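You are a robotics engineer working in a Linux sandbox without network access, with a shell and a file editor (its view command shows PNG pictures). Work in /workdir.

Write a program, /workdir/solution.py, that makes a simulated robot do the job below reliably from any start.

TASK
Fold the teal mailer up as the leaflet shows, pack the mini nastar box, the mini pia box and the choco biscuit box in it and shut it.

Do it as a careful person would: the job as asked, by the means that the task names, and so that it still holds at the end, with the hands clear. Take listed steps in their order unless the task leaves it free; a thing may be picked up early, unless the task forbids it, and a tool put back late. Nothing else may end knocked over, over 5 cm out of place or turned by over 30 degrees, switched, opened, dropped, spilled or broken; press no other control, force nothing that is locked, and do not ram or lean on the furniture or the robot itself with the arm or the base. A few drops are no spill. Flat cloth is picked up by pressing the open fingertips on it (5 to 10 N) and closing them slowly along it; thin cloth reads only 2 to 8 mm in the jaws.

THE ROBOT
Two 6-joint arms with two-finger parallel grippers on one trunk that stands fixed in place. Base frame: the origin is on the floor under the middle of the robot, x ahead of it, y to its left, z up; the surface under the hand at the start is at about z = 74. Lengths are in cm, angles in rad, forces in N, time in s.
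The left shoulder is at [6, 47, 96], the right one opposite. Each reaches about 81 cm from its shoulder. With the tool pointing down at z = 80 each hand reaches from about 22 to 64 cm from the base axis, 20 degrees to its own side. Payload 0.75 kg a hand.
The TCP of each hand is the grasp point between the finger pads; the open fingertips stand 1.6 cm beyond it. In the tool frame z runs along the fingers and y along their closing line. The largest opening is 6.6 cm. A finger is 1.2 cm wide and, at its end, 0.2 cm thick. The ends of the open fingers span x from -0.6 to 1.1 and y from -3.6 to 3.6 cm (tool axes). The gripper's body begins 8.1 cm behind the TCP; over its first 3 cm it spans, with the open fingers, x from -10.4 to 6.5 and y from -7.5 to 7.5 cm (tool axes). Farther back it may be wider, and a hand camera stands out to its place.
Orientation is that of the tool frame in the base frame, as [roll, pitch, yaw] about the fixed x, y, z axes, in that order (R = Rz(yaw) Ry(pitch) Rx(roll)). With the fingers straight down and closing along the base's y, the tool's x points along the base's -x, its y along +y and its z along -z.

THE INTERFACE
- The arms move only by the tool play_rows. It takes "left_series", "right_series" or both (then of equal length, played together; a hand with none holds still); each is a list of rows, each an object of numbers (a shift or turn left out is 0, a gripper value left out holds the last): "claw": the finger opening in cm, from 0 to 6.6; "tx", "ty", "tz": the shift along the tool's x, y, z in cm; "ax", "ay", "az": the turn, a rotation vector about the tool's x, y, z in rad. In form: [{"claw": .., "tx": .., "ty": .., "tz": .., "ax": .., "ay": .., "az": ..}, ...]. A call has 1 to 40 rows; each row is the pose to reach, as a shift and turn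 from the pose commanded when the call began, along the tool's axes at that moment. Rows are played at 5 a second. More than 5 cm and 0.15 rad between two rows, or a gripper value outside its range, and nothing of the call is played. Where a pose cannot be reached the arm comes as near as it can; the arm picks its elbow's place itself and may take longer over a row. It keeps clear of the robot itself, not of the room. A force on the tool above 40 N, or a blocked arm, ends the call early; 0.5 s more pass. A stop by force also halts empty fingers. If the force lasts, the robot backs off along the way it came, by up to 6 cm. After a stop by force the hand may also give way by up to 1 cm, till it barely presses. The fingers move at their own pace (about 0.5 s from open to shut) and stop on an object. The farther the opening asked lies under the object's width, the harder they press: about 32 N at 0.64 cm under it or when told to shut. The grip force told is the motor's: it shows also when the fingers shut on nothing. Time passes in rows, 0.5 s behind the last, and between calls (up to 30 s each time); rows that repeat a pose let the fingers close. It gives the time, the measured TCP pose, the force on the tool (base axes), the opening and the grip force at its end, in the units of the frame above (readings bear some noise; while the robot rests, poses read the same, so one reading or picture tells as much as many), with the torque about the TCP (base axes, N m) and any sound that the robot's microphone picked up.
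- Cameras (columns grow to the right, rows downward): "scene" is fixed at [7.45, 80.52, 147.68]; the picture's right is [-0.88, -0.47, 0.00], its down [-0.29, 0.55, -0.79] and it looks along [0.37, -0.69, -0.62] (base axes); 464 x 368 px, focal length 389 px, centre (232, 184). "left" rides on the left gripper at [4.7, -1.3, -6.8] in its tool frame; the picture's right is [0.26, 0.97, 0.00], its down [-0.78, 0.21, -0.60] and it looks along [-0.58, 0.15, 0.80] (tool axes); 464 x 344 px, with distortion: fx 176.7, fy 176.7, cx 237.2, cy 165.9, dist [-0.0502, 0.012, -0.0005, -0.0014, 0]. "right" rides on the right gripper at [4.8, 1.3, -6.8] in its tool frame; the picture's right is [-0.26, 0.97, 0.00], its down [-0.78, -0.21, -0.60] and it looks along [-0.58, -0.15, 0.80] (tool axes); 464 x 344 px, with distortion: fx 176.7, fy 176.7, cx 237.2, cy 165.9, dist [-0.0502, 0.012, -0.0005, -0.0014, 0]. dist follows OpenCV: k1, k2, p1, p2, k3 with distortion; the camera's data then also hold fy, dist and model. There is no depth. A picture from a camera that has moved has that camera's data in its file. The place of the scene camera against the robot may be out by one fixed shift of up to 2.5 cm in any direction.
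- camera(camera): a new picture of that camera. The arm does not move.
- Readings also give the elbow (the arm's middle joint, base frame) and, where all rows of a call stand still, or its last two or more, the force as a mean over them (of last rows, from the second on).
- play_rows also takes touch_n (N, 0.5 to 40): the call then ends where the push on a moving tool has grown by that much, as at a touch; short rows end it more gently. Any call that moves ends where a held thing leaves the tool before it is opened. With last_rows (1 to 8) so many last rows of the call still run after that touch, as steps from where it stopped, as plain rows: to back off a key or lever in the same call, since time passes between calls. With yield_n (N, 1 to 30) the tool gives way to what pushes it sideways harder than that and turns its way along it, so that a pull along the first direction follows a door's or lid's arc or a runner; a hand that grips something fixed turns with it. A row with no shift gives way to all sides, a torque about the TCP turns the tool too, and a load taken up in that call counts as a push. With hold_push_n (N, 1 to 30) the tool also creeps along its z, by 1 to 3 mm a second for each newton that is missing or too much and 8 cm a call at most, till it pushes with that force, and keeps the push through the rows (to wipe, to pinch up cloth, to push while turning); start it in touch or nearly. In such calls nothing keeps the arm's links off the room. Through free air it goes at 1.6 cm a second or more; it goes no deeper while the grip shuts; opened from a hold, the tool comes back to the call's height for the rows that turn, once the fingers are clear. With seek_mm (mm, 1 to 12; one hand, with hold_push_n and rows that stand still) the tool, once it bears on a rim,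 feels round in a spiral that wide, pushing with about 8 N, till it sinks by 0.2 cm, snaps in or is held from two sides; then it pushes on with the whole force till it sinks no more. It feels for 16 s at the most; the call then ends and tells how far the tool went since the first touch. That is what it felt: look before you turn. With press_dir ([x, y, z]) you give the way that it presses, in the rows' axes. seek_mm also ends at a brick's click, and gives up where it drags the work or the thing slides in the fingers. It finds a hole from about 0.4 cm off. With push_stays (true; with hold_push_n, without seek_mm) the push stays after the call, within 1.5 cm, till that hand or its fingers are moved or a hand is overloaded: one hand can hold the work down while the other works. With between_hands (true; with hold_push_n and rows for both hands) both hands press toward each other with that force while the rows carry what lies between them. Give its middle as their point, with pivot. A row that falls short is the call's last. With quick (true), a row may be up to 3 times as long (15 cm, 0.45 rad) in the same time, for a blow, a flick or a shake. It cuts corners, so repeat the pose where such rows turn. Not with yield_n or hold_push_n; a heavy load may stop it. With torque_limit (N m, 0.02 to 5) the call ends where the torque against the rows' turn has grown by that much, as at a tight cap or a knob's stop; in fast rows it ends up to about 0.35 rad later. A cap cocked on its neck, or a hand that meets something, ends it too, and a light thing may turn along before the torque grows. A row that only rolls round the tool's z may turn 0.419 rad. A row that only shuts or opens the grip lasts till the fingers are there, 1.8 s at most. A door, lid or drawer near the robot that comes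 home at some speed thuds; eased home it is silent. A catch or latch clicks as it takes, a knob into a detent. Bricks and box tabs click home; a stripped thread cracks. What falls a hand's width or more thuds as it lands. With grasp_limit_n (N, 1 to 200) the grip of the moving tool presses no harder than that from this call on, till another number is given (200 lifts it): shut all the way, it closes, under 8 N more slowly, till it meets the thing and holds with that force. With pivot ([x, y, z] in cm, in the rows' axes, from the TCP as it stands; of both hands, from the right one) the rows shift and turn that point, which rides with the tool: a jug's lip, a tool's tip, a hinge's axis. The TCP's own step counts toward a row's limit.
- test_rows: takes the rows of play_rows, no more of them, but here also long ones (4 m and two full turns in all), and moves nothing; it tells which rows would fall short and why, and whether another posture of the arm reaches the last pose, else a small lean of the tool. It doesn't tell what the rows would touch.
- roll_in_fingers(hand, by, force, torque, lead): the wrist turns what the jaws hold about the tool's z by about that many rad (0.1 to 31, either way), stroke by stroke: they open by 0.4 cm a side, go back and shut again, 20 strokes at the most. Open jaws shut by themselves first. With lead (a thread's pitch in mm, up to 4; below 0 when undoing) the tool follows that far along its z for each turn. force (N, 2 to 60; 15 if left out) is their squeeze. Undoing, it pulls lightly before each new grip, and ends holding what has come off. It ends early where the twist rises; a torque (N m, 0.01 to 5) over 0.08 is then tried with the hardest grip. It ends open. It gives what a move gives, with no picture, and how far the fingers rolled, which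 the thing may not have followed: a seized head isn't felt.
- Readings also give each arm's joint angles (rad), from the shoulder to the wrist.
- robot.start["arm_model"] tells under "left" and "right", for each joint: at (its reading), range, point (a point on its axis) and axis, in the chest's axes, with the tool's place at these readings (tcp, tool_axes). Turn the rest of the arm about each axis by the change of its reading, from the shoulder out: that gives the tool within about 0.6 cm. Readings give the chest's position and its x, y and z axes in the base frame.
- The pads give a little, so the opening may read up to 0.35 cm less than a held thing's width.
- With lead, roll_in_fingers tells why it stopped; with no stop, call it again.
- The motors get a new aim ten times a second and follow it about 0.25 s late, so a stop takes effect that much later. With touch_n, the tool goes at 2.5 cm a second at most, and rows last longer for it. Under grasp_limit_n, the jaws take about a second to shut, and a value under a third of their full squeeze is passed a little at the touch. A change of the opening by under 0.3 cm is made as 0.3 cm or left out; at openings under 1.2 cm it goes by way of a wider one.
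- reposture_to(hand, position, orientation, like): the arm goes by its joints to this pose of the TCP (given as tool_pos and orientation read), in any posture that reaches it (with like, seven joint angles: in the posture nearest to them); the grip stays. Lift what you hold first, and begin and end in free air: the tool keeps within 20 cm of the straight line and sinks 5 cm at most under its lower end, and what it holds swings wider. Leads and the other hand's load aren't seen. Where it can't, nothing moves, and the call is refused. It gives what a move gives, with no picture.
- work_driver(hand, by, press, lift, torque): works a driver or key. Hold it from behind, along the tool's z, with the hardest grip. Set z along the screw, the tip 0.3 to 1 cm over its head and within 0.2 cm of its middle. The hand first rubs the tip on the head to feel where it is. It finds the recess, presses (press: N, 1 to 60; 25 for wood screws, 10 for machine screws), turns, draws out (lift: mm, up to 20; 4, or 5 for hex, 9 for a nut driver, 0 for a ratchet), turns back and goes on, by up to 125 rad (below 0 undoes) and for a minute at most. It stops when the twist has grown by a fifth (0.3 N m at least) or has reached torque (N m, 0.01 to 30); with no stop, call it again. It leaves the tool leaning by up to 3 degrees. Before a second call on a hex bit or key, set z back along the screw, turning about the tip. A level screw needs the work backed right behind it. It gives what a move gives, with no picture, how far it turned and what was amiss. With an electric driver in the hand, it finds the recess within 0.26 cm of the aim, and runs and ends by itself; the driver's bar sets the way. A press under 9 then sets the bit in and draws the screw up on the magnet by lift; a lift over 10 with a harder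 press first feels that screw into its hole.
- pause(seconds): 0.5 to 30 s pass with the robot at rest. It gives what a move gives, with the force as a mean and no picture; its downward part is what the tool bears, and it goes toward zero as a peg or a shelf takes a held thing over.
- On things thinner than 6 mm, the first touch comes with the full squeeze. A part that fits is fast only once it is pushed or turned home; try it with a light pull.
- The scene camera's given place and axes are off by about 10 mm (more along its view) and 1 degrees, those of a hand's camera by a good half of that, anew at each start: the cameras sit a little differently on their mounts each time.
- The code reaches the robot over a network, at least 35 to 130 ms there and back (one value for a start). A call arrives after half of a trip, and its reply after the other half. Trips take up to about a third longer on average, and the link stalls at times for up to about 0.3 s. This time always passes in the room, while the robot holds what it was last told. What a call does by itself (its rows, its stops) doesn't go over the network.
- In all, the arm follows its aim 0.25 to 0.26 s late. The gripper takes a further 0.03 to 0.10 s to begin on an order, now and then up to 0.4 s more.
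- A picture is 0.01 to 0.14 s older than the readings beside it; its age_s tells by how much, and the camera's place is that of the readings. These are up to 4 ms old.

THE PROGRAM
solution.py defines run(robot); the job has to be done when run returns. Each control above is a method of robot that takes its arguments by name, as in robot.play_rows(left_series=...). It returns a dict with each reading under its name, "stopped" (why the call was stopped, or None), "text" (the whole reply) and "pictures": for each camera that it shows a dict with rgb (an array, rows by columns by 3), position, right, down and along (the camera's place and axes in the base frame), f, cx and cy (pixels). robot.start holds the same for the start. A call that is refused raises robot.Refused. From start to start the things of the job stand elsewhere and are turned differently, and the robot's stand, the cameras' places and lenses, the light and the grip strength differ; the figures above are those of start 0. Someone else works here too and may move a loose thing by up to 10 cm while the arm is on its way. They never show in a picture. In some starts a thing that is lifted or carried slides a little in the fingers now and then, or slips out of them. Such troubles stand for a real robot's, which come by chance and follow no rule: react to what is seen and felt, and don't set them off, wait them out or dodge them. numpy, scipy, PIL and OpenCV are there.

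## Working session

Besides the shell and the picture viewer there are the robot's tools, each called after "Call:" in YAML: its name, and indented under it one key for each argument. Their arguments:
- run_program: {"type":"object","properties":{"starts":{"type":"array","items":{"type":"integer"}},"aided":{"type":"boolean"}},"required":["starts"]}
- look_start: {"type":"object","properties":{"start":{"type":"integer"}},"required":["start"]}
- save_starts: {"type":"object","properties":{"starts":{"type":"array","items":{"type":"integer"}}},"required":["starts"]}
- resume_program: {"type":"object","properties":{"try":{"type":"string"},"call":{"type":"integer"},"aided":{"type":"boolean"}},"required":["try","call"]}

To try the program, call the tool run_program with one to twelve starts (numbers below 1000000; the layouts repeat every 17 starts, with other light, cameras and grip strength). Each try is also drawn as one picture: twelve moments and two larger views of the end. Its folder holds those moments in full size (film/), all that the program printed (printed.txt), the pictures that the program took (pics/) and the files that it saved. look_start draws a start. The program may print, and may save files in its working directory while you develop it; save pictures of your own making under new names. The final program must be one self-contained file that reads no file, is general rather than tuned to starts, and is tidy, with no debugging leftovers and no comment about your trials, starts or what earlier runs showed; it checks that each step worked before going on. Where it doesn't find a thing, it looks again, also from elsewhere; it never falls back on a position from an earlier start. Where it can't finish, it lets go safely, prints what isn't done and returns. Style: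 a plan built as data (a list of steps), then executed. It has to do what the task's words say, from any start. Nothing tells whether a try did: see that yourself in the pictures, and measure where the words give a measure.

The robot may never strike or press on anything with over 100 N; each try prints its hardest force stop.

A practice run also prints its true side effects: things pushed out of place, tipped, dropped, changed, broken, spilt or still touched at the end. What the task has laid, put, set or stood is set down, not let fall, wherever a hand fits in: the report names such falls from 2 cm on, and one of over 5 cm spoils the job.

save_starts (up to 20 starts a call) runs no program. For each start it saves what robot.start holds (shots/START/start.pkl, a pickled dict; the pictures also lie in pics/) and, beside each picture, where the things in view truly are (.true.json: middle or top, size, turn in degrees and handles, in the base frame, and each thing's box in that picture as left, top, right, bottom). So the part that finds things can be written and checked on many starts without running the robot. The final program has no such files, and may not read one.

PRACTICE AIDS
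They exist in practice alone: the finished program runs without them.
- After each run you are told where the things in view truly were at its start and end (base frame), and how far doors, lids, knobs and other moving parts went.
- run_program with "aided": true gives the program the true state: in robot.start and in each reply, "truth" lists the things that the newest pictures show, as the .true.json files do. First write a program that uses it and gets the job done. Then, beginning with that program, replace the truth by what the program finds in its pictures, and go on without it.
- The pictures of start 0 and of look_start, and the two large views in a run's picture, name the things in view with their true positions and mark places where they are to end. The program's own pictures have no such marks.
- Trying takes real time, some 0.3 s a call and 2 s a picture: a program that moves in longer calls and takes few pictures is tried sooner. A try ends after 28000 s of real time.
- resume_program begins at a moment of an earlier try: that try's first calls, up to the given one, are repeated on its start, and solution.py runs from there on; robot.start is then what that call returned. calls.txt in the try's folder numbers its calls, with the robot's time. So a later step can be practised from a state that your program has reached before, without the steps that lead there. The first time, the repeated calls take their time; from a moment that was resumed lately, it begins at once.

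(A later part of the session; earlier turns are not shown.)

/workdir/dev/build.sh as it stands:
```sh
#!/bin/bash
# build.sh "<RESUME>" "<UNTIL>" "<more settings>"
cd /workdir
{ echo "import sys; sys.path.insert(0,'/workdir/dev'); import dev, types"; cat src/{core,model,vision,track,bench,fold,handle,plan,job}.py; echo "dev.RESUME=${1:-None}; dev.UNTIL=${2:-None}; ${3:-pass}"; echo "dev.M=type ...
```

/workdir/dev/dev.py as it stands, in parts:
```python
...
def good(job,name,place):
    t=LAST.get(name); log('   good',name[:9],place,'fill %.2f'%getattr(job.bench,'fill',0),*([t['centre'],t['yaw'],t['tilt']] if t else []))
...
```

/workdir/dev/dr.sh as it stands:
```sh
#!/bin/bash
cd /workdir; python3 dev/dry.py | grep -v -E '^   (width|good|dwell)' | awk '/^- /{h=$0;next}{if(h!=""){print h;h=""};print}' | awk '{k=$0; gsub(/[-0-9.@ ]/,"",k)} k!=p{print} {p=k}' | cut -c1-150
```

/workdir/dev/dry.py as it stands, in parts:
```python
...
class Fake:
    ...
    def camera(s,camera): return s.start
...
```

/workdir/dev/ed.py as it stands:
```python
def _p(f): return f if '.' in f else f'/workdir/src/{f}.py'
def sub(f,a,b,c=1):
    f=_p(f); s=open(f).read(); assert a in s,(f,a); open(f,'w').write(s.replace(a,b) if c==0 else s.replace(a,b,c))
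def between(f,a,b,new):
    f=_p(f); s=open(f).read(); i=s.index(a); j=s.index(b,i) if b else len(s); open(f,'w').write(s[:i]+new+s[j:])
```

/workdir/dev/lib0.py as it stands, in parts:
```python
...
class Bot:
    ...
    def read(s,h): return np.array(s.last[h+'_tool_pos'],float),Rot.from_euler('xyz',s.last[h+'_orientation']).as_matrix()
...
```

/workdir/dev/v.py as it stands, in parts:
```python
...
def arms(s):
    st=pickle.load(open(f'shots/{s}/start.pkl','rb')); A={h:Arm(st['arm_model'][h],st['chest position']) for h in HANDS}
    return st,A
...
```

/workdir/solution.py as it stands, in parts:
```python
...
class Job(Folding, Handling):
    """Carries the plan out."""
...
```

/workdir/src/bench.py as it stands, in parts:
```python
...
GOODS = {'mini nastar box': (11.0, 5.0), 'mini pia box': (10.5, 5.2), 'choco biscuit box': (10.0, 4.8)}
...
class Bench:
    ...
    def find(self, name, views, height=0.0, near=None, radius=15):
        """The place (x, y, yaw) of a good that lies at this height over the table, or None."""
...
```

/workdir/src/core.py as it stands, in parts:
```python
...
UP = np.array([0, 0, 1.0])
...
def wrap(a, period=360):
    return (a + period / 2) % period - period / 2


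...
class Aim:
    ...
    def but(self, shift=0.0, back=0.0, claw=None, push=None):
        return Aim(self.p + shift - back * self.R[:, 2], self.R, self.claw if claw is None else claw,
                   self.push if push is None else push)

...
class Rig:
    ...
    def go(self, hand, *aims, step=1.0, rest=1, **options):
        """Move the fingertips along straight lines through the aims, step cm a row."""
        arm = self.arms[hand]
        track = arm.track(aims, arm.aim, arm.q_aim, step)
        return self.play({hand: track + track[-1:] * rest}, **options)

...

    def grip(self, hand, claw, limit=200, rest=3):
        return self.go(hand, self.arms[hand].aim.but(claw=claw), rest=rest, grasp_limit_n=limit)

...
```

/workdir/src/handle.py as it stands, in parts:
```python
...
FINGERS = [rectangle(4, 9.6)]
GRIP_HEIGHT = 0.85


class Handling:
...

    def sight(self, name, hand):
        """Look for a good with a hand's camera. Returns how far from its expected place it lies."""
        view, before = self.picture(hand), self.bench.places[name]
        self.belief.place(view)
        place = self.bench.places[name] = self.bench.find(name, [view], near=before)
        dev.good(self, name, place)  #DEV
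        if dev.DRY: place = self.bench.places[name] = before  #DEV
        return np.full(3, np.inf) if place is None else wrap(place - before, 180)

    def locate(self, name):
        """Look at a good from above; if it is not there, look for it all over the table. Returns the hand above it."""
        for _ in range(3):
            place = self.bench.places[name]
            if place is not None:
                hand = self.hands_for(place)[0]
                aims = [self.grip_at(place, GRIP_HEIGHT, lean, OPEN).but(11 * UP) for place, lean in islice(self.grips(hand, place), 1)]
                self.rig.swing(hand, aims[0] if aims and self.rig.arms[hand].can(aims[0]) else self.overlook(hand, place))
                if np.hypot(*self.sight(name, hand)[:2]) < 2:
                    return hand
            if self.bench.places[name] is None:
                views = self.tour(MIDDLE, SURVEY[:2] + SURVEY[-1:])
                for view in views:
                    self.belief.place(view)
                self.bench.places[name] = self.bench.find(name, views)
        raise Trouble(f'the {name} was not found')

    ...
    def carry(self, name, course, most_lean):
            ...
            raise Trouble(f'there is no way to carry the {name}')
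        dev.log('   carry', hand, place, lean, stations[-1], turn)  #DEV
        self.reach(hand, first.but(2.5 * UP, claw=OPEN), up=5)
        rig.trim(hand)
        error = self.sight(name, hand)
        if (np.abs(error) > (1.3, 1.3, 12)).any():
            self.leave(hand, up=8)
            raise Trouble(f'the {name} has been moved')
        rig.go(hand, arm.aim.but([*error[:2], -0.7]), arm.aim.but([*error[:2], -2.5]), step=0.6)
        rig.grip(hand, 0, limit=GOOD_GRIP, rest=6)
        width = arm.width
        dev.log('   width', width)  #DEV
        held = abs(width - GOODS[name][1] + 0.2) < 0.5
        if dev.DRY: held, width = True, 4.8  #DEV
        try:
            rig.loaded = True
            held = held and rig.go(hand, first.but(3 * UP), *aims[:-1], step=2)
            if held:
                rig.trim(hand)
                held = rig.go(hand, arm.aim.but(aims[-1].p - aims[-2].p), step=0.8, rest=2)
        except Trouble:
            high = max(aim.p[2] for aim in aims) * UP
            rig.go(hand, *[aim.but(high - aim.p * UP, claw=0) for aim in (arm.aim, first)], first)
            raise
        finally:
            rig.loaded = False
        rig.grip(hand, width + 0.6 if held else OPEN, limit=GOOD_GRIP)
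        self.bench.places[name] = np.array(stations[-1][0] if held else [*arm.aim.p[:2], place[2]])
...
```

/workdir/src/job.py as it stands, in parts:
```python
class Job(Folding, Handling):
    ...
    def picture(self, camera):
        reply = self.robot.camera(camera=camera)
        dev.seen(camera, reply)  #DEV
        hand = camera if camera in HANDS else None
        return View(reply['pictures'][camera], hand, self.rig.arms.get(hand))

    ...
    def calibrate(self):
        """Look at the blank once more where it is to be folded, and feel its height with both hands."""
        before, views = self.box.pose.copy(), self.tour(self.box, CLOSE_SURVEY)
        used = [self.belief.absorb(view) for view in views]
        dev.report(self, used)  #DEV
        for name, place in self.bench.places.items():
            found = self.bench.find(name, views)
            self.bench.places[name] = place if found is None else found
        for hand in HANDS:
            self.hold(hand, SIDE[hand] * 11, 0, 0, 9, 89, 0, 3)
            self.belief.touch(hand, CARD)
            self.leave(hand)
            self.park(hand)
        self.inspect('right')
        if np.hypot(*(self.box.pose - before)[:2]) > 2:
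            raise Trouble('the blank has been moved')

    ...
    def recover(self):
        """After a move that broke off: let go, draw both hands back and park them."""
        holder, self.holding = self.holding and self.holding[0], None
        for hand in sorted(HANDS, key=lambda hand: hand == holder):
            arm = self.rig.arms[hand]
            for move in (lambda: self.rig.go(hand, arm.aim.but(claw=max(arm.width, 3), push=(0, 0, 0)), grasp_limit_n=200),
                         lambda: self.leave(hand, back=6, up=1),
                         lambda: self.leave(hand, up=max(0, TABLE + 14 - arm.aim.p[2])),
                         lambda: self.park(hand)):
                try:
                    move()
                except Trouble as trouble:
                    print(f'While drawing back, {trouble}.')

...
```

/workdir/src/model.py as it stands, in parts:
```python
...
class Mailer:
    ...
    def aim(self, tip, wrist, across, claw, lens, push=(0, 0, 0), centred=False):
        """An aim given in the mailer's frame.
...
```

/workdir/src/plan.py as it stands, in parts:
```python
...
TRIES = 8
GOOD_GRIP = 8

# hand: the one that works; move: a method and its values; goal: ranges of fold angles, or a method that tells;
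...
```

View /workdir/m.png

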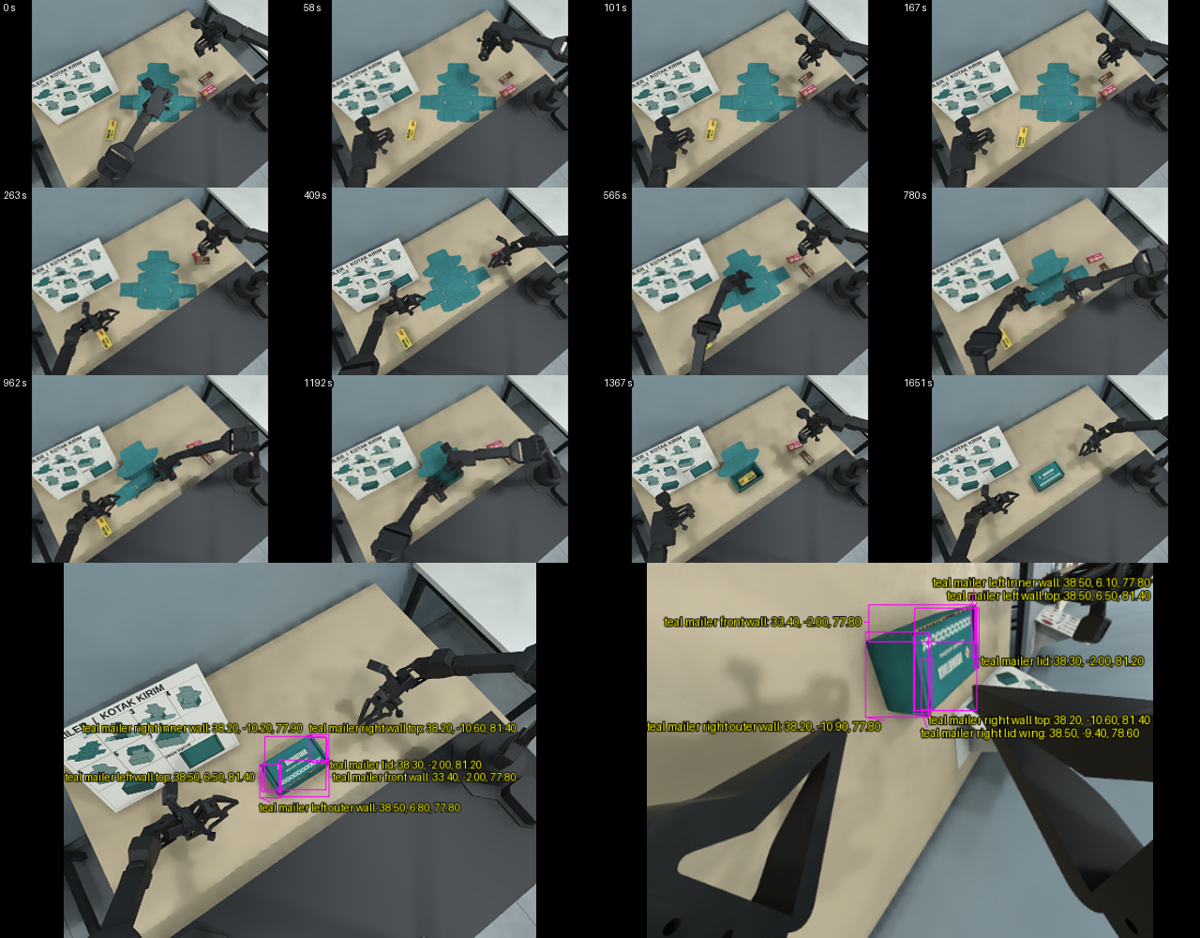

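View /workdir/leaf.png

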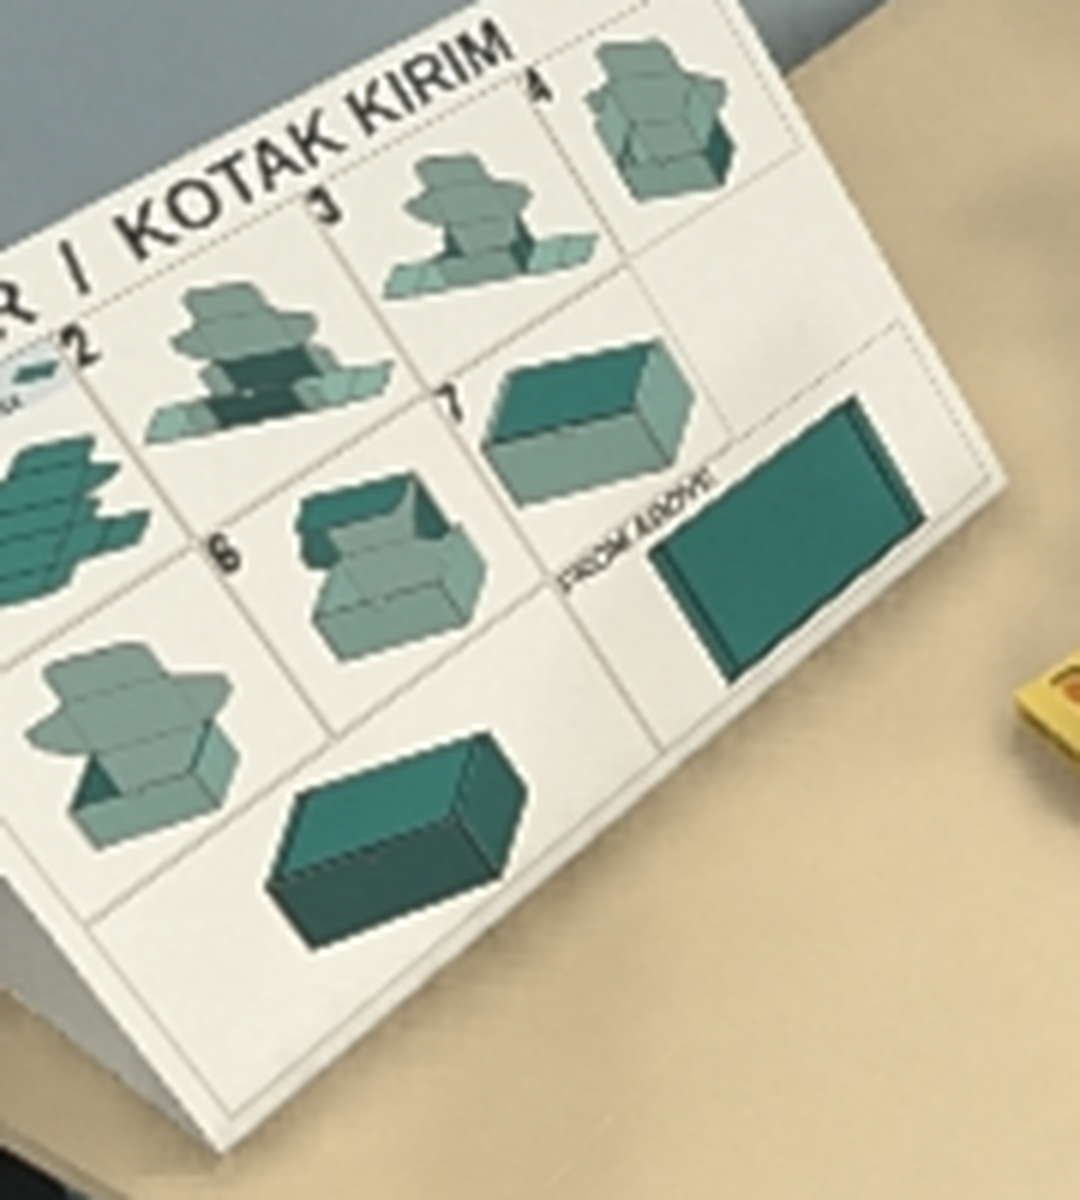

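```bash
cd /workdir; grep -n -E "good |carry|RECOVER|^- |^==|drag" runs/059_start58/log.txt | sed -n 1,48p | sed 's/  */ /g' | cut -c1-150; sed -n 222,246p runs/059_start58/log.txt | sed 's/  */ /g' | cut -c1-100; grep -n -E " 49[0-9]\.[0-9]" runs/059_start58/calls.txt | cut -c1-200
```

```text
1:== find the things at 0.0
2:- None survey 
28:== make room at 100.4
29:- None clear_away 
32: good mini nast [ 35.81 24.87 137.37] fill 0.98 [36.2, 24.7, 74.8] -43.0 0
33: carry left [ 35.81 24.87 137.37] 0 (array([36., 34., 0.]), 0.95) 180
36: good mini nast None fill 0.27 [29.1, 21.5, 74.8] -43.0 0
38: RECOVER the mini nastar box has been moved
48:- None clear_away 1
57: good mini nast [ 28.68 21.69 137.29] fill 1.00 [29.1, 21.5, 74.8] -43.0 0
61: good mini nast [ 28.72 21.69 137.07] fill 0.99 [29.1, 21.5, 74.8] -43.0 0
62: carry left [ 28.72 21.69 137.07] 0 (array([28., 34., 0.]), 0.95) 180
68: good mini nast [ 28.69 21.69 137.13] fill 0.89 [29.1, 21.5, 74.8] -43.0 0
79: good mini nast [27.93 34.02 -0.18] fill 0.99 [28.4, 33.9, 74.8] 0.0 0
83: good mini pia [ 22.82 -38.69 87.32] fill 0.92 [23.2, -38.7, 74.8] 88.0 0
93: good mini pia [ 33.4 -32.71 86.76] fill 0.91 [33.6, -32.8, 74.8] 87.0 0
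94: carry right [ 33.4 -32.71 86.76] 0 (array([ 40., -46., 90.]), 0.95) 0
97: good mini pia [ 33.35 -32.72 86.64] fill 0.90 [33.6, -32.8, 74.8] 87.0 0
108: good mini pia [ 39.79 -45.63 88.46] fill 0.93 [40.0, -45.7, 75.8] 90.0 12
110:== lay the blank square and measure it at 253.8
111:- None drag 
112: drag {'left': (-20, 0, 0.55), 'right': (13, 0, 0.55)} 11 [ 37.3 -7. -95. ]
129:- None drag 1
130: drag {'left': (-13, 0, 0.55), 'right': (20, 0, 0.55)} 11 [ 37.3 -7. -95. ]
147:- None calibrate 
175:== keep the room free at 435.9
176:- None clear_away 
179: good choco bis [ 35.03 -43.91 56.74] fill 0.85 [35.0, -43.7, 74.8] -121.0 0
188: good choco bis [ 32.45 -39.94 48.1 ] fill 0.80 [32.5, -39.9, 74.8] -130.0 0
190: good choco bis [ 32.53 -40.04 49.27] fill 0.83 [32.5, -39.9, 74.8] -130.0 0
200: good choco bis [ 32.83 -37.39 46.8 ] fill 0.85 [32.9, -37.3, 74.8] -131.0 0
201: carry right [ 32.83 -37.39 46.8 ] 0 (array([ 28., -42., 0.]), 0.95) 180
206: good choco bis [ 32.74 -37.33 48.2 ] fill 0.82 [32.9, -37.3, 74.8] -131.0 0
213: RECOVER the choco biscuit box has slipped
223:- None clear_away 1
226: good choco bis [ 33.03 -37.16 48.16] fill 0.87 [33.1, -37.1, 74.8] -131.0 0
227: carry right [ 33.03 -37.16 48.16] 0 (array([ 28., -42., 0.]), 0.95) 180
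232: good choco bis [ 32.97 -37.1 48.02] fill 0.82 [33.1, -37.1, 74.8] -131.0 0
243: good choco bis [ 28.08 -41.96 1.82] fill 0.82 [28.2, -42.0, 74.8] 2.0 0
245:== raise the front wall at 555.0
246:- right pry front (2.2, -12.2) (0, -1) (1, 0) 1 {'front': 88} 3.8 
260:== stand the back wall up at 595.2
261:- right pry right back ear (12.86, 8.6) (1, 0) (0, -1) 1 {'right back ear': 48} 2.5 
279:- right pry right back ear (12.86, 8.6) (1, 0) (0, -1) 1 {'right back ear': 48} 2.5 1
288:- right raise_back 84 
307:- right crease_back 156 -68 
329:== stand the front wall up at 772.2
330:- right swing_front 151 
 see 0.95 325 [ 37.3 -6.8 -96.7] [-0.2 0.1 0.1]
- None clear_away 1
522 l [-41.9 -10.2 22.4] e 0.24 0.23 -0.03 F 2 6 1 w 6.61 
529 r [30.8 -0.9 11.8] e 0.05 0.40 0.75 F 0 1 -4 w 6.58 
 good choco bis [ 33.03 -37.16 48.16] fill 0.87 [33.1, -37.1, 74.8] -131.0 0
 carry right [ 33.03 -37.16 48.16] 0 (array([ 28., -42., 0.]), 0.95) 180
530 r [30.6 -0.7 8.3] e 0.21 0.02 0.11 F 0 1 4 w 6.58 
532 r [30.6 -0.7 3.3] e 0.14 -0.01 0.11 F 1 1 3 w 6.58 
533 r [30.5 -0.7 3.3] e 0.17 -0.11 -0.06 F 2 -2 1 w 6.58 
534 r [30.5 -0.6 3.4] e 0.18 -0.16 -0.10 F 1 -1 -3 w 6.58 
 good choco bis [ 32.97 -37.1 48.02] fill 0.82 [33.1, -37.1, 74.8] -131.0 0
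536 r [30.4 -0.7 0.9] e 0.08 0.07 0.14 F 1 0 4 w 6.58 
539 r [30.4 -0.7 0.9] e -0.00 0.02 0.14 F -0 1 2 w 4.65 
 width 4.65
545 r [36.0 -5.1 3.8] e -0.32 0.11 0.24 F -3 5 -4 w 4.65 
546 r [36.3 -5.2 3.7] e -0.34 0.11 0.22 F -0 -1 2 w 4.65 
548 r [36.3 -5.2 0.8] e -0.22 -0.02 0.24 F -1 -0 10 w 4.65 
550 r [36.3 -5.2 0.8] e -0.18 -0.12 0.10 F 0 -1 4 w 5.25 
551 r [36.3 -5.2 10.3] e -0.18 0.02 0.09 F -1 -1 -5 w 5.25 
552 r [36.3 -5.2 10.3] e -0.20 0.04 0.23 F -1 -0 -5 w 6.54 
553 r [36.0 -5.1 11.8] e -0.10 0.06 0.07 F 1 -1 -5 w 6.54 
 good choco bis [ 28.08 -41.96 1.82] fill 0.82 [28.2, -42.0, 74.8] 2.0 0
555 r [29.6 -1.8 22.4] e 0.10 0.23 0.10 F 2 -2 -3 w 6.54 
== raise the front wall at 555.0
- right pry front (2.2, -12.2) (0, -1) (1, 0) 1 {'front': 88} 3.8 
214:214 491.9 s play_rows
215:215 497.3 s play_rows
216:216 499.1 s play_rows
```

```bash
cd /workdir; cat > /tmp/t3.py <<'E'
import glob,re,numpy as np
for d in sorted(glob.glob('/workdir/runs/05[89]_start*')):
    E=[]
    for l in open(d+'/log.txt'):
        m=re.match(r'(\d+) ([lr]) \[(\S+) (\S+) (\S+)\] e (\S+) (\S+) (\S+) F (\S+) (\S+) (\S+) w (\S+)',l)
        if m:
            v=list(map(float,m.groups()[2:]))
            if v[2]>=9 and v[9]>6.4: E.append((round(float(np.linalg.norm(v[3:6])),2),int(m[1]),m[2]))
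    e=np.array([x[0] for x in E]); print(d[-11:],len(e),np.percentile(e,[50,90]).round(2),sorted(E)[-3:])
E
python3 /tmp/t3.py
```

```text
058_start34 102 [0.29 0.57] [(3.46, 30, 'l'), (5.71, 18, 'l'), (5.97, 66, 'r')]
058_start43 116 [0.26 0.6 ] [(3.29, 77, 'r'), (5.97, 18, 'l'), (6.0, 65, 'r')]
058_start44 91 [0.28 0.57] [(3.43, 30, 'l'), (5.78, 18, 'l'), (5.82, 66, 'r')]
058_start46 111 [0.24 0.53] [(3.19, 30, 'l'), (5.74, 19, 'l'), (5.94, 66, 'r')]
058_start48 134 [0.27 0.47] [(5.83, 18, 'l'), (5.84, 64, 'r'), (5.84, 144, 'l')]
058_start49 104 [0.26 0.43] [(3.3, 76, 'r'), (5.81, 64, 'r'), (5.92, 18, 'l')]
058_start50 102 [0.24 0.48] [(3.23, 78, 'r'), (5.85, 66, 'r'), (5.94, 18, 'l')]
058_start53 109 [0.3  0.55] [(3.24, 75, 'r'), (5.76, 17, 'l'), (5.9, 64, 'r')]
059_start52 112 [0.29 0.63] [(3.43, 30, 'l'), (5.81, 18, 'l'), (6.09, 66, 'r')]
059_start58 160 [0.32 1.12] [(5.97, 1334, 'l'), (6.02, 67, 'r'), (20.47, 1352, 'r')]
059_start61 102 [0.28 0.7 ] [(3.36, 30, 'l'), (5.74, 18, 'l'), (5.83, 64, 'r')]
059_start64 121 [0.27 0.57] [(3.31, 30, 'l'), (5.7, 19, 'l'), (5.91, 66, 'r')]
059_start65 116 [0.23 0.44] [(3.31, 29, 'l'), (5.8, 63, 'r'), (5.84, 18, 'l')]
059_start66 105 [0.27 0.48] [(3.21, 30, 'l'), (5.82, 66, 'r'), (5.89, 19, 'l')]
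059_start67 112 [0.28 0.47] [(3.31, 29, 'l'), (5.88, 64, 'r'), (5.98, 18, 'l')]
059_start70 118 [0.28 0.56] [(3.31, 78, 'r'), (5.83, 66, 'r'), (5.85, 19, 'l')]
```

```bash
cd /workdir; cat > /tmp/t3.py <<'E'
import glob,re,numpy as np
for d in sorted(glob.glob('/workdir/runs/05[789]_start*')):
    E=[]; last=None
    for l in open(d+'/log.txt'):
        m=re.match(r'(\d+) ([lr]) \[(\S+) (\S+) (\S+)\] e (\S+) (\S+) (\S+) F (\S+) (\S+) (\S+) w (\S+)',l)
        if m:
            v=list(map(float,m.groups()[2:]))
            if v[2]>=9 and v[9]>6.4:
                if last==m.groups()[1:5]: E.pop()
                E.append((round(float(np.linalg.norm(v[3:6])),1),int(m[1]),m[2])); last=m.groups()[1:5]
            else: last=None
    print(d[-11:],*[f'{a}@{b}{c}' for a,b,c in sorted(E)[-5:]])
E
python3 /tmp/t3.py;  grep -n -E "good |carry|RECOVER|^- |^==|drag" runs/059_start58/log.txt | sed -n '/pack the mini nastar/,/tuck flap/p' | sed 's/  */ /g' | cut -c1-150
```

```text
057_start36 0.8@1235l 0.9@1069r 0.9@1264l 0.9@1292l 1.5@1148l
057_start37 0.6@1041r 0.6@1080r 0.7@1040r 0.7@1224r 0.7@1310r
057_start38 0.7@104r 0.8@470l 0.9@1079r 0.9@1085r 1.0@1315r
057_start39 0.6@1235r 0.6@1236r 0.7@1014r 0.8@978l 0.9@1013r
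057_start40 0.7@1271r 0.8@56r 0.8@156l 1.0@1013r 1.0@1014r
057_start42 0.6@1345r 0.7@104r 0.8@1123r 0.9@1346r 1.0@1371r
058_start34 0.6@1056r 0.6@1062r 0.6@1244r 0.7@574r 0.7@825r
058_start43 0.6@1230r 0.7@128r 0.7@129r 0.7@210l 0.8@474l
058_start44 0.6@807r 0.7@1043r 0.8@415l 2.0@715l 2.0@718l
058_start46 0.6@428r 0.6@610r 0.6@1272r 0.7@1001l 0.7@1002l
058_start48 0.6@1008l 0.6@1078r 0.7@347l 0.8@128r 1.4@106r
058_start49 0.5@928r 0.6@176l 0.6@918l 0.6@991r 0.7@913l
058_start50 0.5@224l 0.6@172l 0.6@218l 0.7@111l 0.7@158l
058_start53 0.6@416l 0.6@1051r 0.8@1014l 0.9@1008l 1.1@1050r
059_start52 0.7@396r 0.7@446l 0.7@1091r 0.8@1130r 1.1@1090r
059_start58 1.6@502r 1.6@510r 1.6@513r 1.6@519r 1.6@806r
059_start61 0.7@1177r 0.8@994r 0.9@954r 0.9@955r 0.9@989r
059_start64 0.7@95r 0.7@430l 0.7@562r 0.7@1067l 1.1@380r
059_start65 0.6@133r 0.6@155l 0.6@464l 0.6@1020r 0.6@1026r
059_start66 0.5@1081r 0.5@1265r 0.5@1268r 0.6@1294r 0.9@1075r
059_start67 0.5@1090r 0.5@1276r 0.6@1275r 0.8@1053r 0.8@1273r
059_start70 0.7@1109l 0.7@1331r 0.8@1148r 0.9@1103l 0.9@1146r
536:== pack the mini nastar box at 1261.1
537:- None pack mini nastar box 
544: good mini nast [27.95 34.15 -0.08] fill 0.99 [28.4, 33.9, 74.8] 0.0 0
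545: carry left [ 27.95 34.15 179.92] 0 (array([ 37.97, -1.67, -89.8 ]), 2.45) 0
550: good mini nast [27.96 34.06 0.14] fill 0.89 [28.4, 33.9, 74.8] 0.0 0
563: good mini nast [37.64 -1.57 90.84] fill 0.86 [38.1, -1.6, 75.1] 91.0 0
566:== pack the mini pia box at 1313.0
567:- None pack mini pia box 
569: good mini pia None fill 0.60 [39.4, -40.9, 74.7] 78.0 0
579: good mini pia [ 39.3 -40.87 77.79] fill 0.91 [39.4, -40.9, 74.7] 78.0 0
580: carry right [ 39.3 -40.87 77.79] 0 (array([ 37.8 , -1.44, -89.45]), 2.95) 180
583: good mini pia [ 39.3 -40.89 77.96] fill 0.87 [39.4, -40.9, 74.7] 78.0 0
596: good mini pia [37.75 -1.45 90.04] fill 0.91 [38.2, -1.6, 76.6] 90.0 0
599:== pack the choco biscuit box at 1403.4
600:- None pack choco biscuit box 
602: good choco bis [ 28.1 -41.94 2.11] fill 0.81 [28.2, -42.0, 74.8] 2.0 0
603: carry right [ 28.1 -41.94 182.11] 0 (array([ 37.71, -1.44, -89.6 ]), 4.55) 0
606: good choco bis [ 27.91 -41.9 1.55] fill 0.78 [28.2, -42.0, 74.8] 2.0 0
617: good choco bis [37.78 -1.38 88.98] fill 0.83 [38.2, -1.5, 78.1] 89.0 0
620:== fold the tuck flap at 1442.3
```

```bash
cd /workdir; cat > /tmp/e.py <<'E'
exec(open('/workdir/dev/ed.py').read())
sub('core',"""    def grip(self, hand, claw""",'''    def lower(self, hand, depth, force):
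        """Lower the hand slowly; a touch before the last half centimetre stops it. Returns False if a load was lost."""
        start = self.arms[hand].aim
        return (self.go(hand, start.but(-0.6 * UP), step=0.3, rest=0)
                and self.go(hand, start.but((0.5 - depth) * UP), step=0.2, rest=0, touch_n=force)
                and self.go(hand, start.but(-depth * UP), step=0.3, rest=2))

    def grip(self, hand, claw''')
between('handle','    def sight(self, name, hand):','    def locate(','''    def note_goods(self, names, views):
        """Bring the places of these goods up to date, as far as the views show them."""
        places = self.bench.places
        for name in names:
            found = self.bench.find(name, views, near=places[name])
            places[name] = places[name] if found is None else found

    def sight(self, name, hand):
        """Look at a good and its neighbours with a hand's camera. Returns how far from its expected place it lies."""
        view, places, before = self.picture(hand), self.bench.places, self.bench.places[name]
        self.belief.place(view)
        self.note_goods([other for other, place in places.items()
                         if other != name and place is not None and np.hypot(*(place - before)[:2]) < 25], [view])
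        place = places[name] = self.bench.find(name, [view], near=before)
        dev.good(self, name, place)  #DEV
        dev.log('   places', *places.values())  #DEV
        if dev.DRY: place = self.bench.places[name] = before  #DEV
        return np.full(3, np.inf) if place is None else wrap(place - before, 180)

''')
sub('job',"""        for name, place in self.bench.places.items():
            found = self.bench.find(name, views)
            self.bench.places[name] = place if found is None else found
""","""        self.note_goods(GOODS, views)
""")
sub('handle',"""        rig.go(hand, arm.aim.but([*error[:2], -0.7]), arm.aim.but([*error[:2], -2.5]), step=0.6)
""","""        rig.go(hand, arm.aim.but([*error[:2], 0]), rest=0)
        rig.lower(hand, 2.5, TOUCH + self.extra)
""")
sub('handle',"""                held = rig.go(hand, arm.aim.but(aims[-1].p - aims[-2].p), step=0.8, rest=2)""",
"""                held = rig.lower(hand, aims[-2].p[2] - aims[-1].p[2], TOUCH + self.extra)""")
sub('handle',"GRIP_HEIGHT = 0.85\n","GRIP_HEIGHT = 0.85\nGOOD_GRIP, TOUCH = 8, 7      # N with which a good is held, and at which a sinking hand stops\n")
sub('plan',"GOOD_GRIP = 8\n","")
sub('job',"claw=max(arm.width, 3)","claw=max(arm.width + 1, 3)")
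E
python3 /tmp/e.py; dev/build.sh None None pass; S=7 ./dev/dr.sh | grep -v CLOSE | head -30; sed -n '/^1 /,$p' runs/059_start58/calls.txt | head -0; cat dev/cn.sh; dev/cn.sh 059_start58 | head -30
```

```text
The mailer is folded, packed and shut.
- None survey 
workplace [ 37.3  -7.  -95. ] [ 37.3  -1.  -90. ]
- None clear_away 
   places [ 36.2  24.7 -43. ] [ 23.2 -38.7  88. ] [ 30.5 -43.7 -87. ]
   carry left [ 36.2  24.7 137. ] 0 (array([36., 34.,  0.]), 0.95) 180
   places [ 36.2  24.7 -43. ] [ 23.2 -38.7  88. ] [ 30.5 -43.7 -87. ]
   carry right [ 33.59 -32.7   88.  ] 0 (array([ 40., -46.,  90.]), 0.95) 0
   places [36. 34.  0.] [ 33.59 -32.7   88.  ] [ 30.5 -43.7 -87. ]
- None drag 
   drag {'left': (-20, 0, 0.55), 'right': (13, 0, 0.55)} 11 [ 37.3  -7.  -95. ]
- right pry front (2.2, -12.2) (0, -1) (1, 0) 1 {'front': 88} 3.8 
- None drag 
   drag {'left': (-14.5, 0, 0.55), 'right': (14.5, 0, 0.55)} 11 [ 37.3  -1.  -90. ]
- right crease_tab back ear 158 
- left crease_tab back ear 158 
- left roll_side 
- right roll_side 
- None pack mini nastar box 
   places [36. 34.  0.] [ 40. -46.  90.] [ 30.5 -43.7 -87. ]
   carry left [36. 34.  0.] 0 (array([ 37.3,  -1. , -90. ]), 2.45) 180
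   places [36. 34.  0.] [ 40. -46.  90.] [ 30.5 -43.7 -87. ]
- None pack mini pia box 
   places None [ 40. -46.  90.] [ 30.5 -43.7 -87. ]
   carry right [ 40. -46.  90.] 0 (array([ 37.3,  -1. , -90. ]), 2.95) 180
   places None [ 40. -46.  90.] [ 30.5 -43.7 -87. ]
- None pack choco biscuit box 
   places None None [ 30.5 -43.7 -87. ]
   carry right [ 30.5 -43.7 -87. ] 0 (array([ 37.3,  -1. , -90. ]), 4.55) 0
   places None None [ 30.5 -43.7 -87. ]
#!/bin/bash
# call numbers of the checkpoints of a run
d=$(ls -d /workdir/runs/* | grep "/${1:-}" | tail -1)
python3 - "$d" <<'P'
import sys,re
d=sys.argv[1]; calls=[]
for l in open(d+'/calls.txt'):
    m=re.match(r'\s*(\d+)\D+?([\d.]+) s',l)
    if m: calls.append((int(m[1]),float(m[2]),l))
out=[]
for l in open(d+'/log.txt'):
    if l.startswith('=='):
        n,t=l[3:].rsplit(' at ',1); c=[k for k,s,_ in calls if abs(s-float(t))<.11]
        if c:
            k=c[0]
            while any(a==k+1 and 'camera' in b for a,_,b in calls): k+=1
            out.append(f'{n}:{k}')
print(d.split('/')[-1],' | '.join(out))
P
059_start58 find the things:3 | make room:42 | lay the blank square and measure it:120 | keep the room free:184 | raise the front wall:246 | stand the back wall up:260 | stand the front wall up:329 | bring the box within easy reach:343 | fold the right back ear in:362 | fold the right front ear in:376 | fold the left back ear in:394 | fold the left front ear in:413 | roll the left side wall over the ears:422 | roll the right side wall over the ears:465 | pack the mini nastar box:520 | pack the mini pia box:546 | pack the choco biscuit box:580 | fold the tuck flap:597 | fold the right wing in:612 | fold the left wing in:621 | shut the lid:640 | end:676
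```

```bash
cd /workdir; dev/build.sh "('059_start58','pack the mini nastar box')" "'pack the choco biscuit box'" pass; cat >> solution.py <<'E'
_pack=Job.pack
def pack(self,name):
    if name=='mini pia box' and not self.extra:
        self.box.pose=self.box.pose+[0,5,0]; dev.log('   (test: box believed 5 cm off)')
    _pack(self,name)
Job.pack=pack
E
```

```text
(no output)
```

Call:
resume_program:
  try: "059_start58"
  call: 520
  aided: true

```text
start 58: the program ran to its end; ended at 1492 s after 114 calls; force stops 0; side effects: none; picture: runs/060_start58/film.png
truly, at the start (base frame, cm): teal mailer middle [34.8, -7.7, 74.1], turned -125.0 degrees; mini nastar box middle [36.2, 24.7, 74.8], turned -43.0 degrees; teal mailer inside top [35.2, -7.9, 74.3], turned -125.0 degrees; mini pia box middle [23.2, -38.7, 74.8], turned 88.0 degrees; choco biscuit box middle [30.5, -43.7, 74.8], turned -87.0 degrees; teal mailer front wall middle [27.9, -2.7, 74.1], turned to -0.0 degrees (shut 90.0, open 0.0); teal mailer left front ear middle [34.2, 5.9, 74.1], turned to -0.0 degrees (shut 90.0, open 0.0); teal mailer right front ear middle [21.8, -11.5, 74.1], turned to -0.0 degrees (shut 90.0, open 0.0); teal mailer left outer wall middle [42.1, 2.5, 74.1], turned to -0.0 degrees (shut 90.0, open 0.0); teal mailer right outer wall middle [27.6, -17.9, 74.1], turned to -0.0 degrees (shut 90.0, open 0.0); teal mailer back wall middle [41.8, -12.7, 74.1], turned to -0.0 degrees (shut 90.0, open 0.0); teal mailer left wall top middle [44.4, 5.7, 74.1], turned to 0.0 degrees (shut 90.0, open 0.0); teal mailer left back ear middle [47.9, -3.9, 74.1], turned to 0.0 degrees (shut 90.0, open 0.0); teal mailer right wall top middle [25.3, -21.1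, 74.1], turned to 0.0 degrees (shut 90.0, open 0.0); teal mailer left inner wall middle [46.7, 8.9, 74.1], turned to 0.0 degrees (shut 90.0, open 0.0); teal mailer right back ear middle [35.5, -21.2, 74.1], turned to 0.0 degrees (shut 90.0, open 0.0)
truly, at the end (base frame, cm): teal mailer middle [38.3, -1.8, 74.1], turned -90.0 degrees; mini nastar box middle [38.4, -1.6, 75.1], turned 90.0 degrees; teal mailer inside top [38.7, -1.8, 74.3], turned -90.0 degrees; mini pia box middle [38.9, -1.7, 76.6], turned 89.0 degrees; choco biscuit box middle [38.6, -1.7, 78.1], turned 89.0 degrees; teal mailer right wall top middle [38.3, -10.3, 81.4], turned to 94.7 degrees (shut 90.0, open 0.0); teal mailer right lid wing middle [46.2, -12.2, 85.1], turned to 1.1 degrees (shut 90.0, open 0.0); teal mailer right outer wall middle [38.3, -10.6, 77.8], turned to 89.6 degrees (shut 90.0, open 0.0); teal mailer right inner wall middle [38.3, -9.9, 77.8], turned to 84.7 degrees (shut 90.0, open 0.0); teal mailer right back ear middle [41.1, -10.3, 77.7], turned to 89.4 degrees (shut 90.0, open 0.0); teal mailer left lid wing middle [46.2, 8.6, 85.1], turned to 1.2 degrees (shut 90.0, open 0.0); teal mailer left wall top middle [38.3, 6.7, 81.4], turned to 94.7 degrees (shut 90.0, open 0.0); teal mailer left outer wall middle [38.3, 7.1, 77.8], turned to 89.6 degrees (shut 90.0, open 0.0); teal mailer left inner wall middle [38.3, 6.4, 77.8], turned to 84.7 degrees (shut 90.0, open 0.0); teal mailer lid middle [46.3, -1.8, 85.1], turned to -37.8 degrees (shut 90.0, open 0.0); teal mailer front wall middle [33.4, -1.8, 77.8], turned to 89.2 degrees (shut 90.0, open 0.0)
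truly, parts that move: teal mailer front wall turns from 90 (shut) to 0 (open) degrees: -0 at the start, -0 to 151.2 on the way, 89.2 at the end; teal mailer left front ear turns from 90 (shut) to 0 (open) degrees: -0 at the start, -38.9 to 162 on the way, 89.4 at the end; teal mailer right front ear turns from 90 (shut) to 0 (open) degrees: -0 at the start, -38.9 to 159.7 on the way, 89.4 at the end; teal mailer left outer wall turns from 90 (shut) to 0 (open) degrees: -0 at the start, -0.1 to 90.4 on the way, 89.6 at the end; teal mailer right outer wall turns from 90 (shut) to 0 (open) degrees: -0 at the start, -0 to 90.4 on the way, 89.6 at the end; teal mailer back wall turns from 90 (shut) to 0 (open) degrees: -0 at the start, -0 to 97.5 on the way, 89 at the end; teal mailer left wall top turns from 90 (shut) to 0 (open) degrees: 0 at the start, -0.8 to 98.7 on the way, 94.7 at the end; teal mailer left back ear turns from 90 (shut) to 0 (open) degrees: 0 at the start, -74.3 to 157.5 on the way, 89.4 at the end
In the move pack, a hand was stopped.
The mailer is folded, packed and shut.
```

```bash
cd /workdir; sed -n '/pack the mini pia/,/pack the choco/p' runs/060_start58/log.txt | sed 's/  */ /g' | cut -c1-170 | head -48
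```

```text
== pack the mini pia box at 1322.9
- None pack mini pia box 
 (test: box believed 5 cm off)
1328 r [48.9 1.3 11.8] e -0.13 0.21 -0.08 F -0 -1 -4 w 6.58 
 good mini pia [ 39.28 -40.99 77.79] fill 0.60 [39.4, -40.9, 74.7] 78.0 0
 places None [ 39.28 -40.99 77.79] [ 28.02 -42.12 1.66]
1330 r [44.3 0.8 11.8] e 0.07 0.17 0.16 F -1 6 -2 w 6.58 
 good mini pia [ 39.29 -40.92 77.66] fill 0.91 [39.4, -40.9, 74.7] 78.0 0
 places None [ 39.29 -40.92 77.66] [ 27.93 -42.16 2.2 ]
 carry right [ 39.29 -40.92 77.66] 0 (array([ 38.01, 3.3 , -89.42]), 2.95) 180
1331 r [44.2 0.8 8.3] e -0.09 -0.13 -0.09 F 1 0 3 w 6.58 
1332 r [44.2 0.8 3.3] e -0.11 -0.03 0.00 F 1 1 3 w 6.58 
 good mini pia [ 39.28 -40.91 77.89] fill 0.88 [39.4, -40.9, 74.7] 78.0 0
 places None [ 39.28 -40.91 77.89] [ 27.93 -42.16 2.2 ]
1334 r [44.2 0.8 3.3] e -0.09 -0.07 -0.03 F 0 1 2 w 6.58 
1335 r [44.2 0.8 2.8] e -0.11 -0.09 -0.11 F 0 3 3 w 6.58 
1337 r [44.2 0.8 1.3] e -0.12 -0.12 -0.15 F -0 1 4 w 6.58 
1338 r [44.2 0.8 0.8] e -0.12 -0.11 -0.12 F 0 2 3 w 6.58 
1341 r [44.2 0.8 0.8] e -0.10 -0.23 -0.27 F -0 3 4 w 4.97 
 width 4.97
1348 r [0.0 -0.0 10.3] e 0.38 0.36 -0.21 F 15 -10 -1 w 4.93 
1349 r [-0.3 -0.3 10.5] e 0.38 0.35 -0.34 F 14 -9 -1 w 4.93 
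1350 r [-0.4 -0.3 10.6] e 0.37 0.44 -0.32 F 14 -8 -1 w 4.93 
1351 r [-0.4 -0.3 10.0] e 0.34 0.46 -0.44 F -9 6 0 w 4.93 
1352 r [-0.4 -0.3 3.8] e 0.44 0.40 4.67 F -16 10 -1 w 4.93 STOP stopped in row 4 (right hand): the force on the tool changed by as much as was asked; the 
 ["stopped in row 4 (right hand): the force on the tool changed by as much as was asked; the commanded pose now lies on the row's line, as far along as the tool got"]
1361 r [37.4 0.7 10.3] e -0.44 -0.35 0.39 F -3 6 -2 w 4.93 
1365 r [44.2 0.8 0.8] e -0.64 -0.18 0.09 F -0 1 2 w 4.93 
 RECOVER a hand was stopped
1366 l [-15.9 -3.5 15.1] e 0.00 0.00 0.00 F 0 -0 -1 w 6.54 
1368 l [-20.6 -3.5 19.8] e 0.14 -0.01 0.01 F 0 0 -5 w 6.54 
1369 l [-20.6 -3.5 19.8] e 0.13 -0.06 -0.00 F 1 0 -5 w 6.54 
1370 l [-21.0 -3.0 15.0] e 0.30 -0.23 -0.19 F 1 1 4 w 6.54 
1372 r [44.2 0.8 0.8] e -0.51 -0.17 0.09 F 1 -0 3 w 5.92 
1373 r [44.2 0.8 7.8] e -0.64 -0.22 0.04 F -0 -0 -5 w 5.92 
1375 r [44.2 0.8 14.3] e -0.37 -0.25 0.04 F -1 -0 -5 w 5.92 
1380 r [21.0 -3.0 15.0] e -0.11 -0.28 0.66 F -0 1 4 w 6.61 
 see 0.91 310 lid=-40 [ 37.9 -1.6 -89.7] [-0.3 0.2 0.2]
- None pack mini pia box 1
1386 r [2.5 -1.0 12.0] e -0.23 -0.00 0.36 F 9 -6 -1 w 6.61 
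 good mini pia None fill 0.88 [39.4, -40.4, 74.7] 78.0 0
1392 r [21.0 -3.0 15.0] e -0.16 -0.06 0.29 F -3 7 -3 w 6.61 
 see 0.87 317 lid=-39 [ 38. -1.7 -89.7] [-0.2 0.1 0.1]
1398 r [39.3 1.1 11.8] e -0.34 0.26 -0.07 F -2 -1 -4 w 6.61 
 good mini pia [ 39.33 -40.36 77.6 ] fill 0.91 [39.4, -40.4, 74.7] 78.0 0
 places None [ 39.33 -40.36 77.6 ] [ 27.97 -42.08 1.98]
 carry right [ 39.33 -40.36 77.6 ] 0 (array([ 38.02, -1.66, -89.72]), 2.95) 180
1399 r [38.7 1.1 8.3] e -0.07 0.08 -0.04 F 0 0 3 w 6.61 
```

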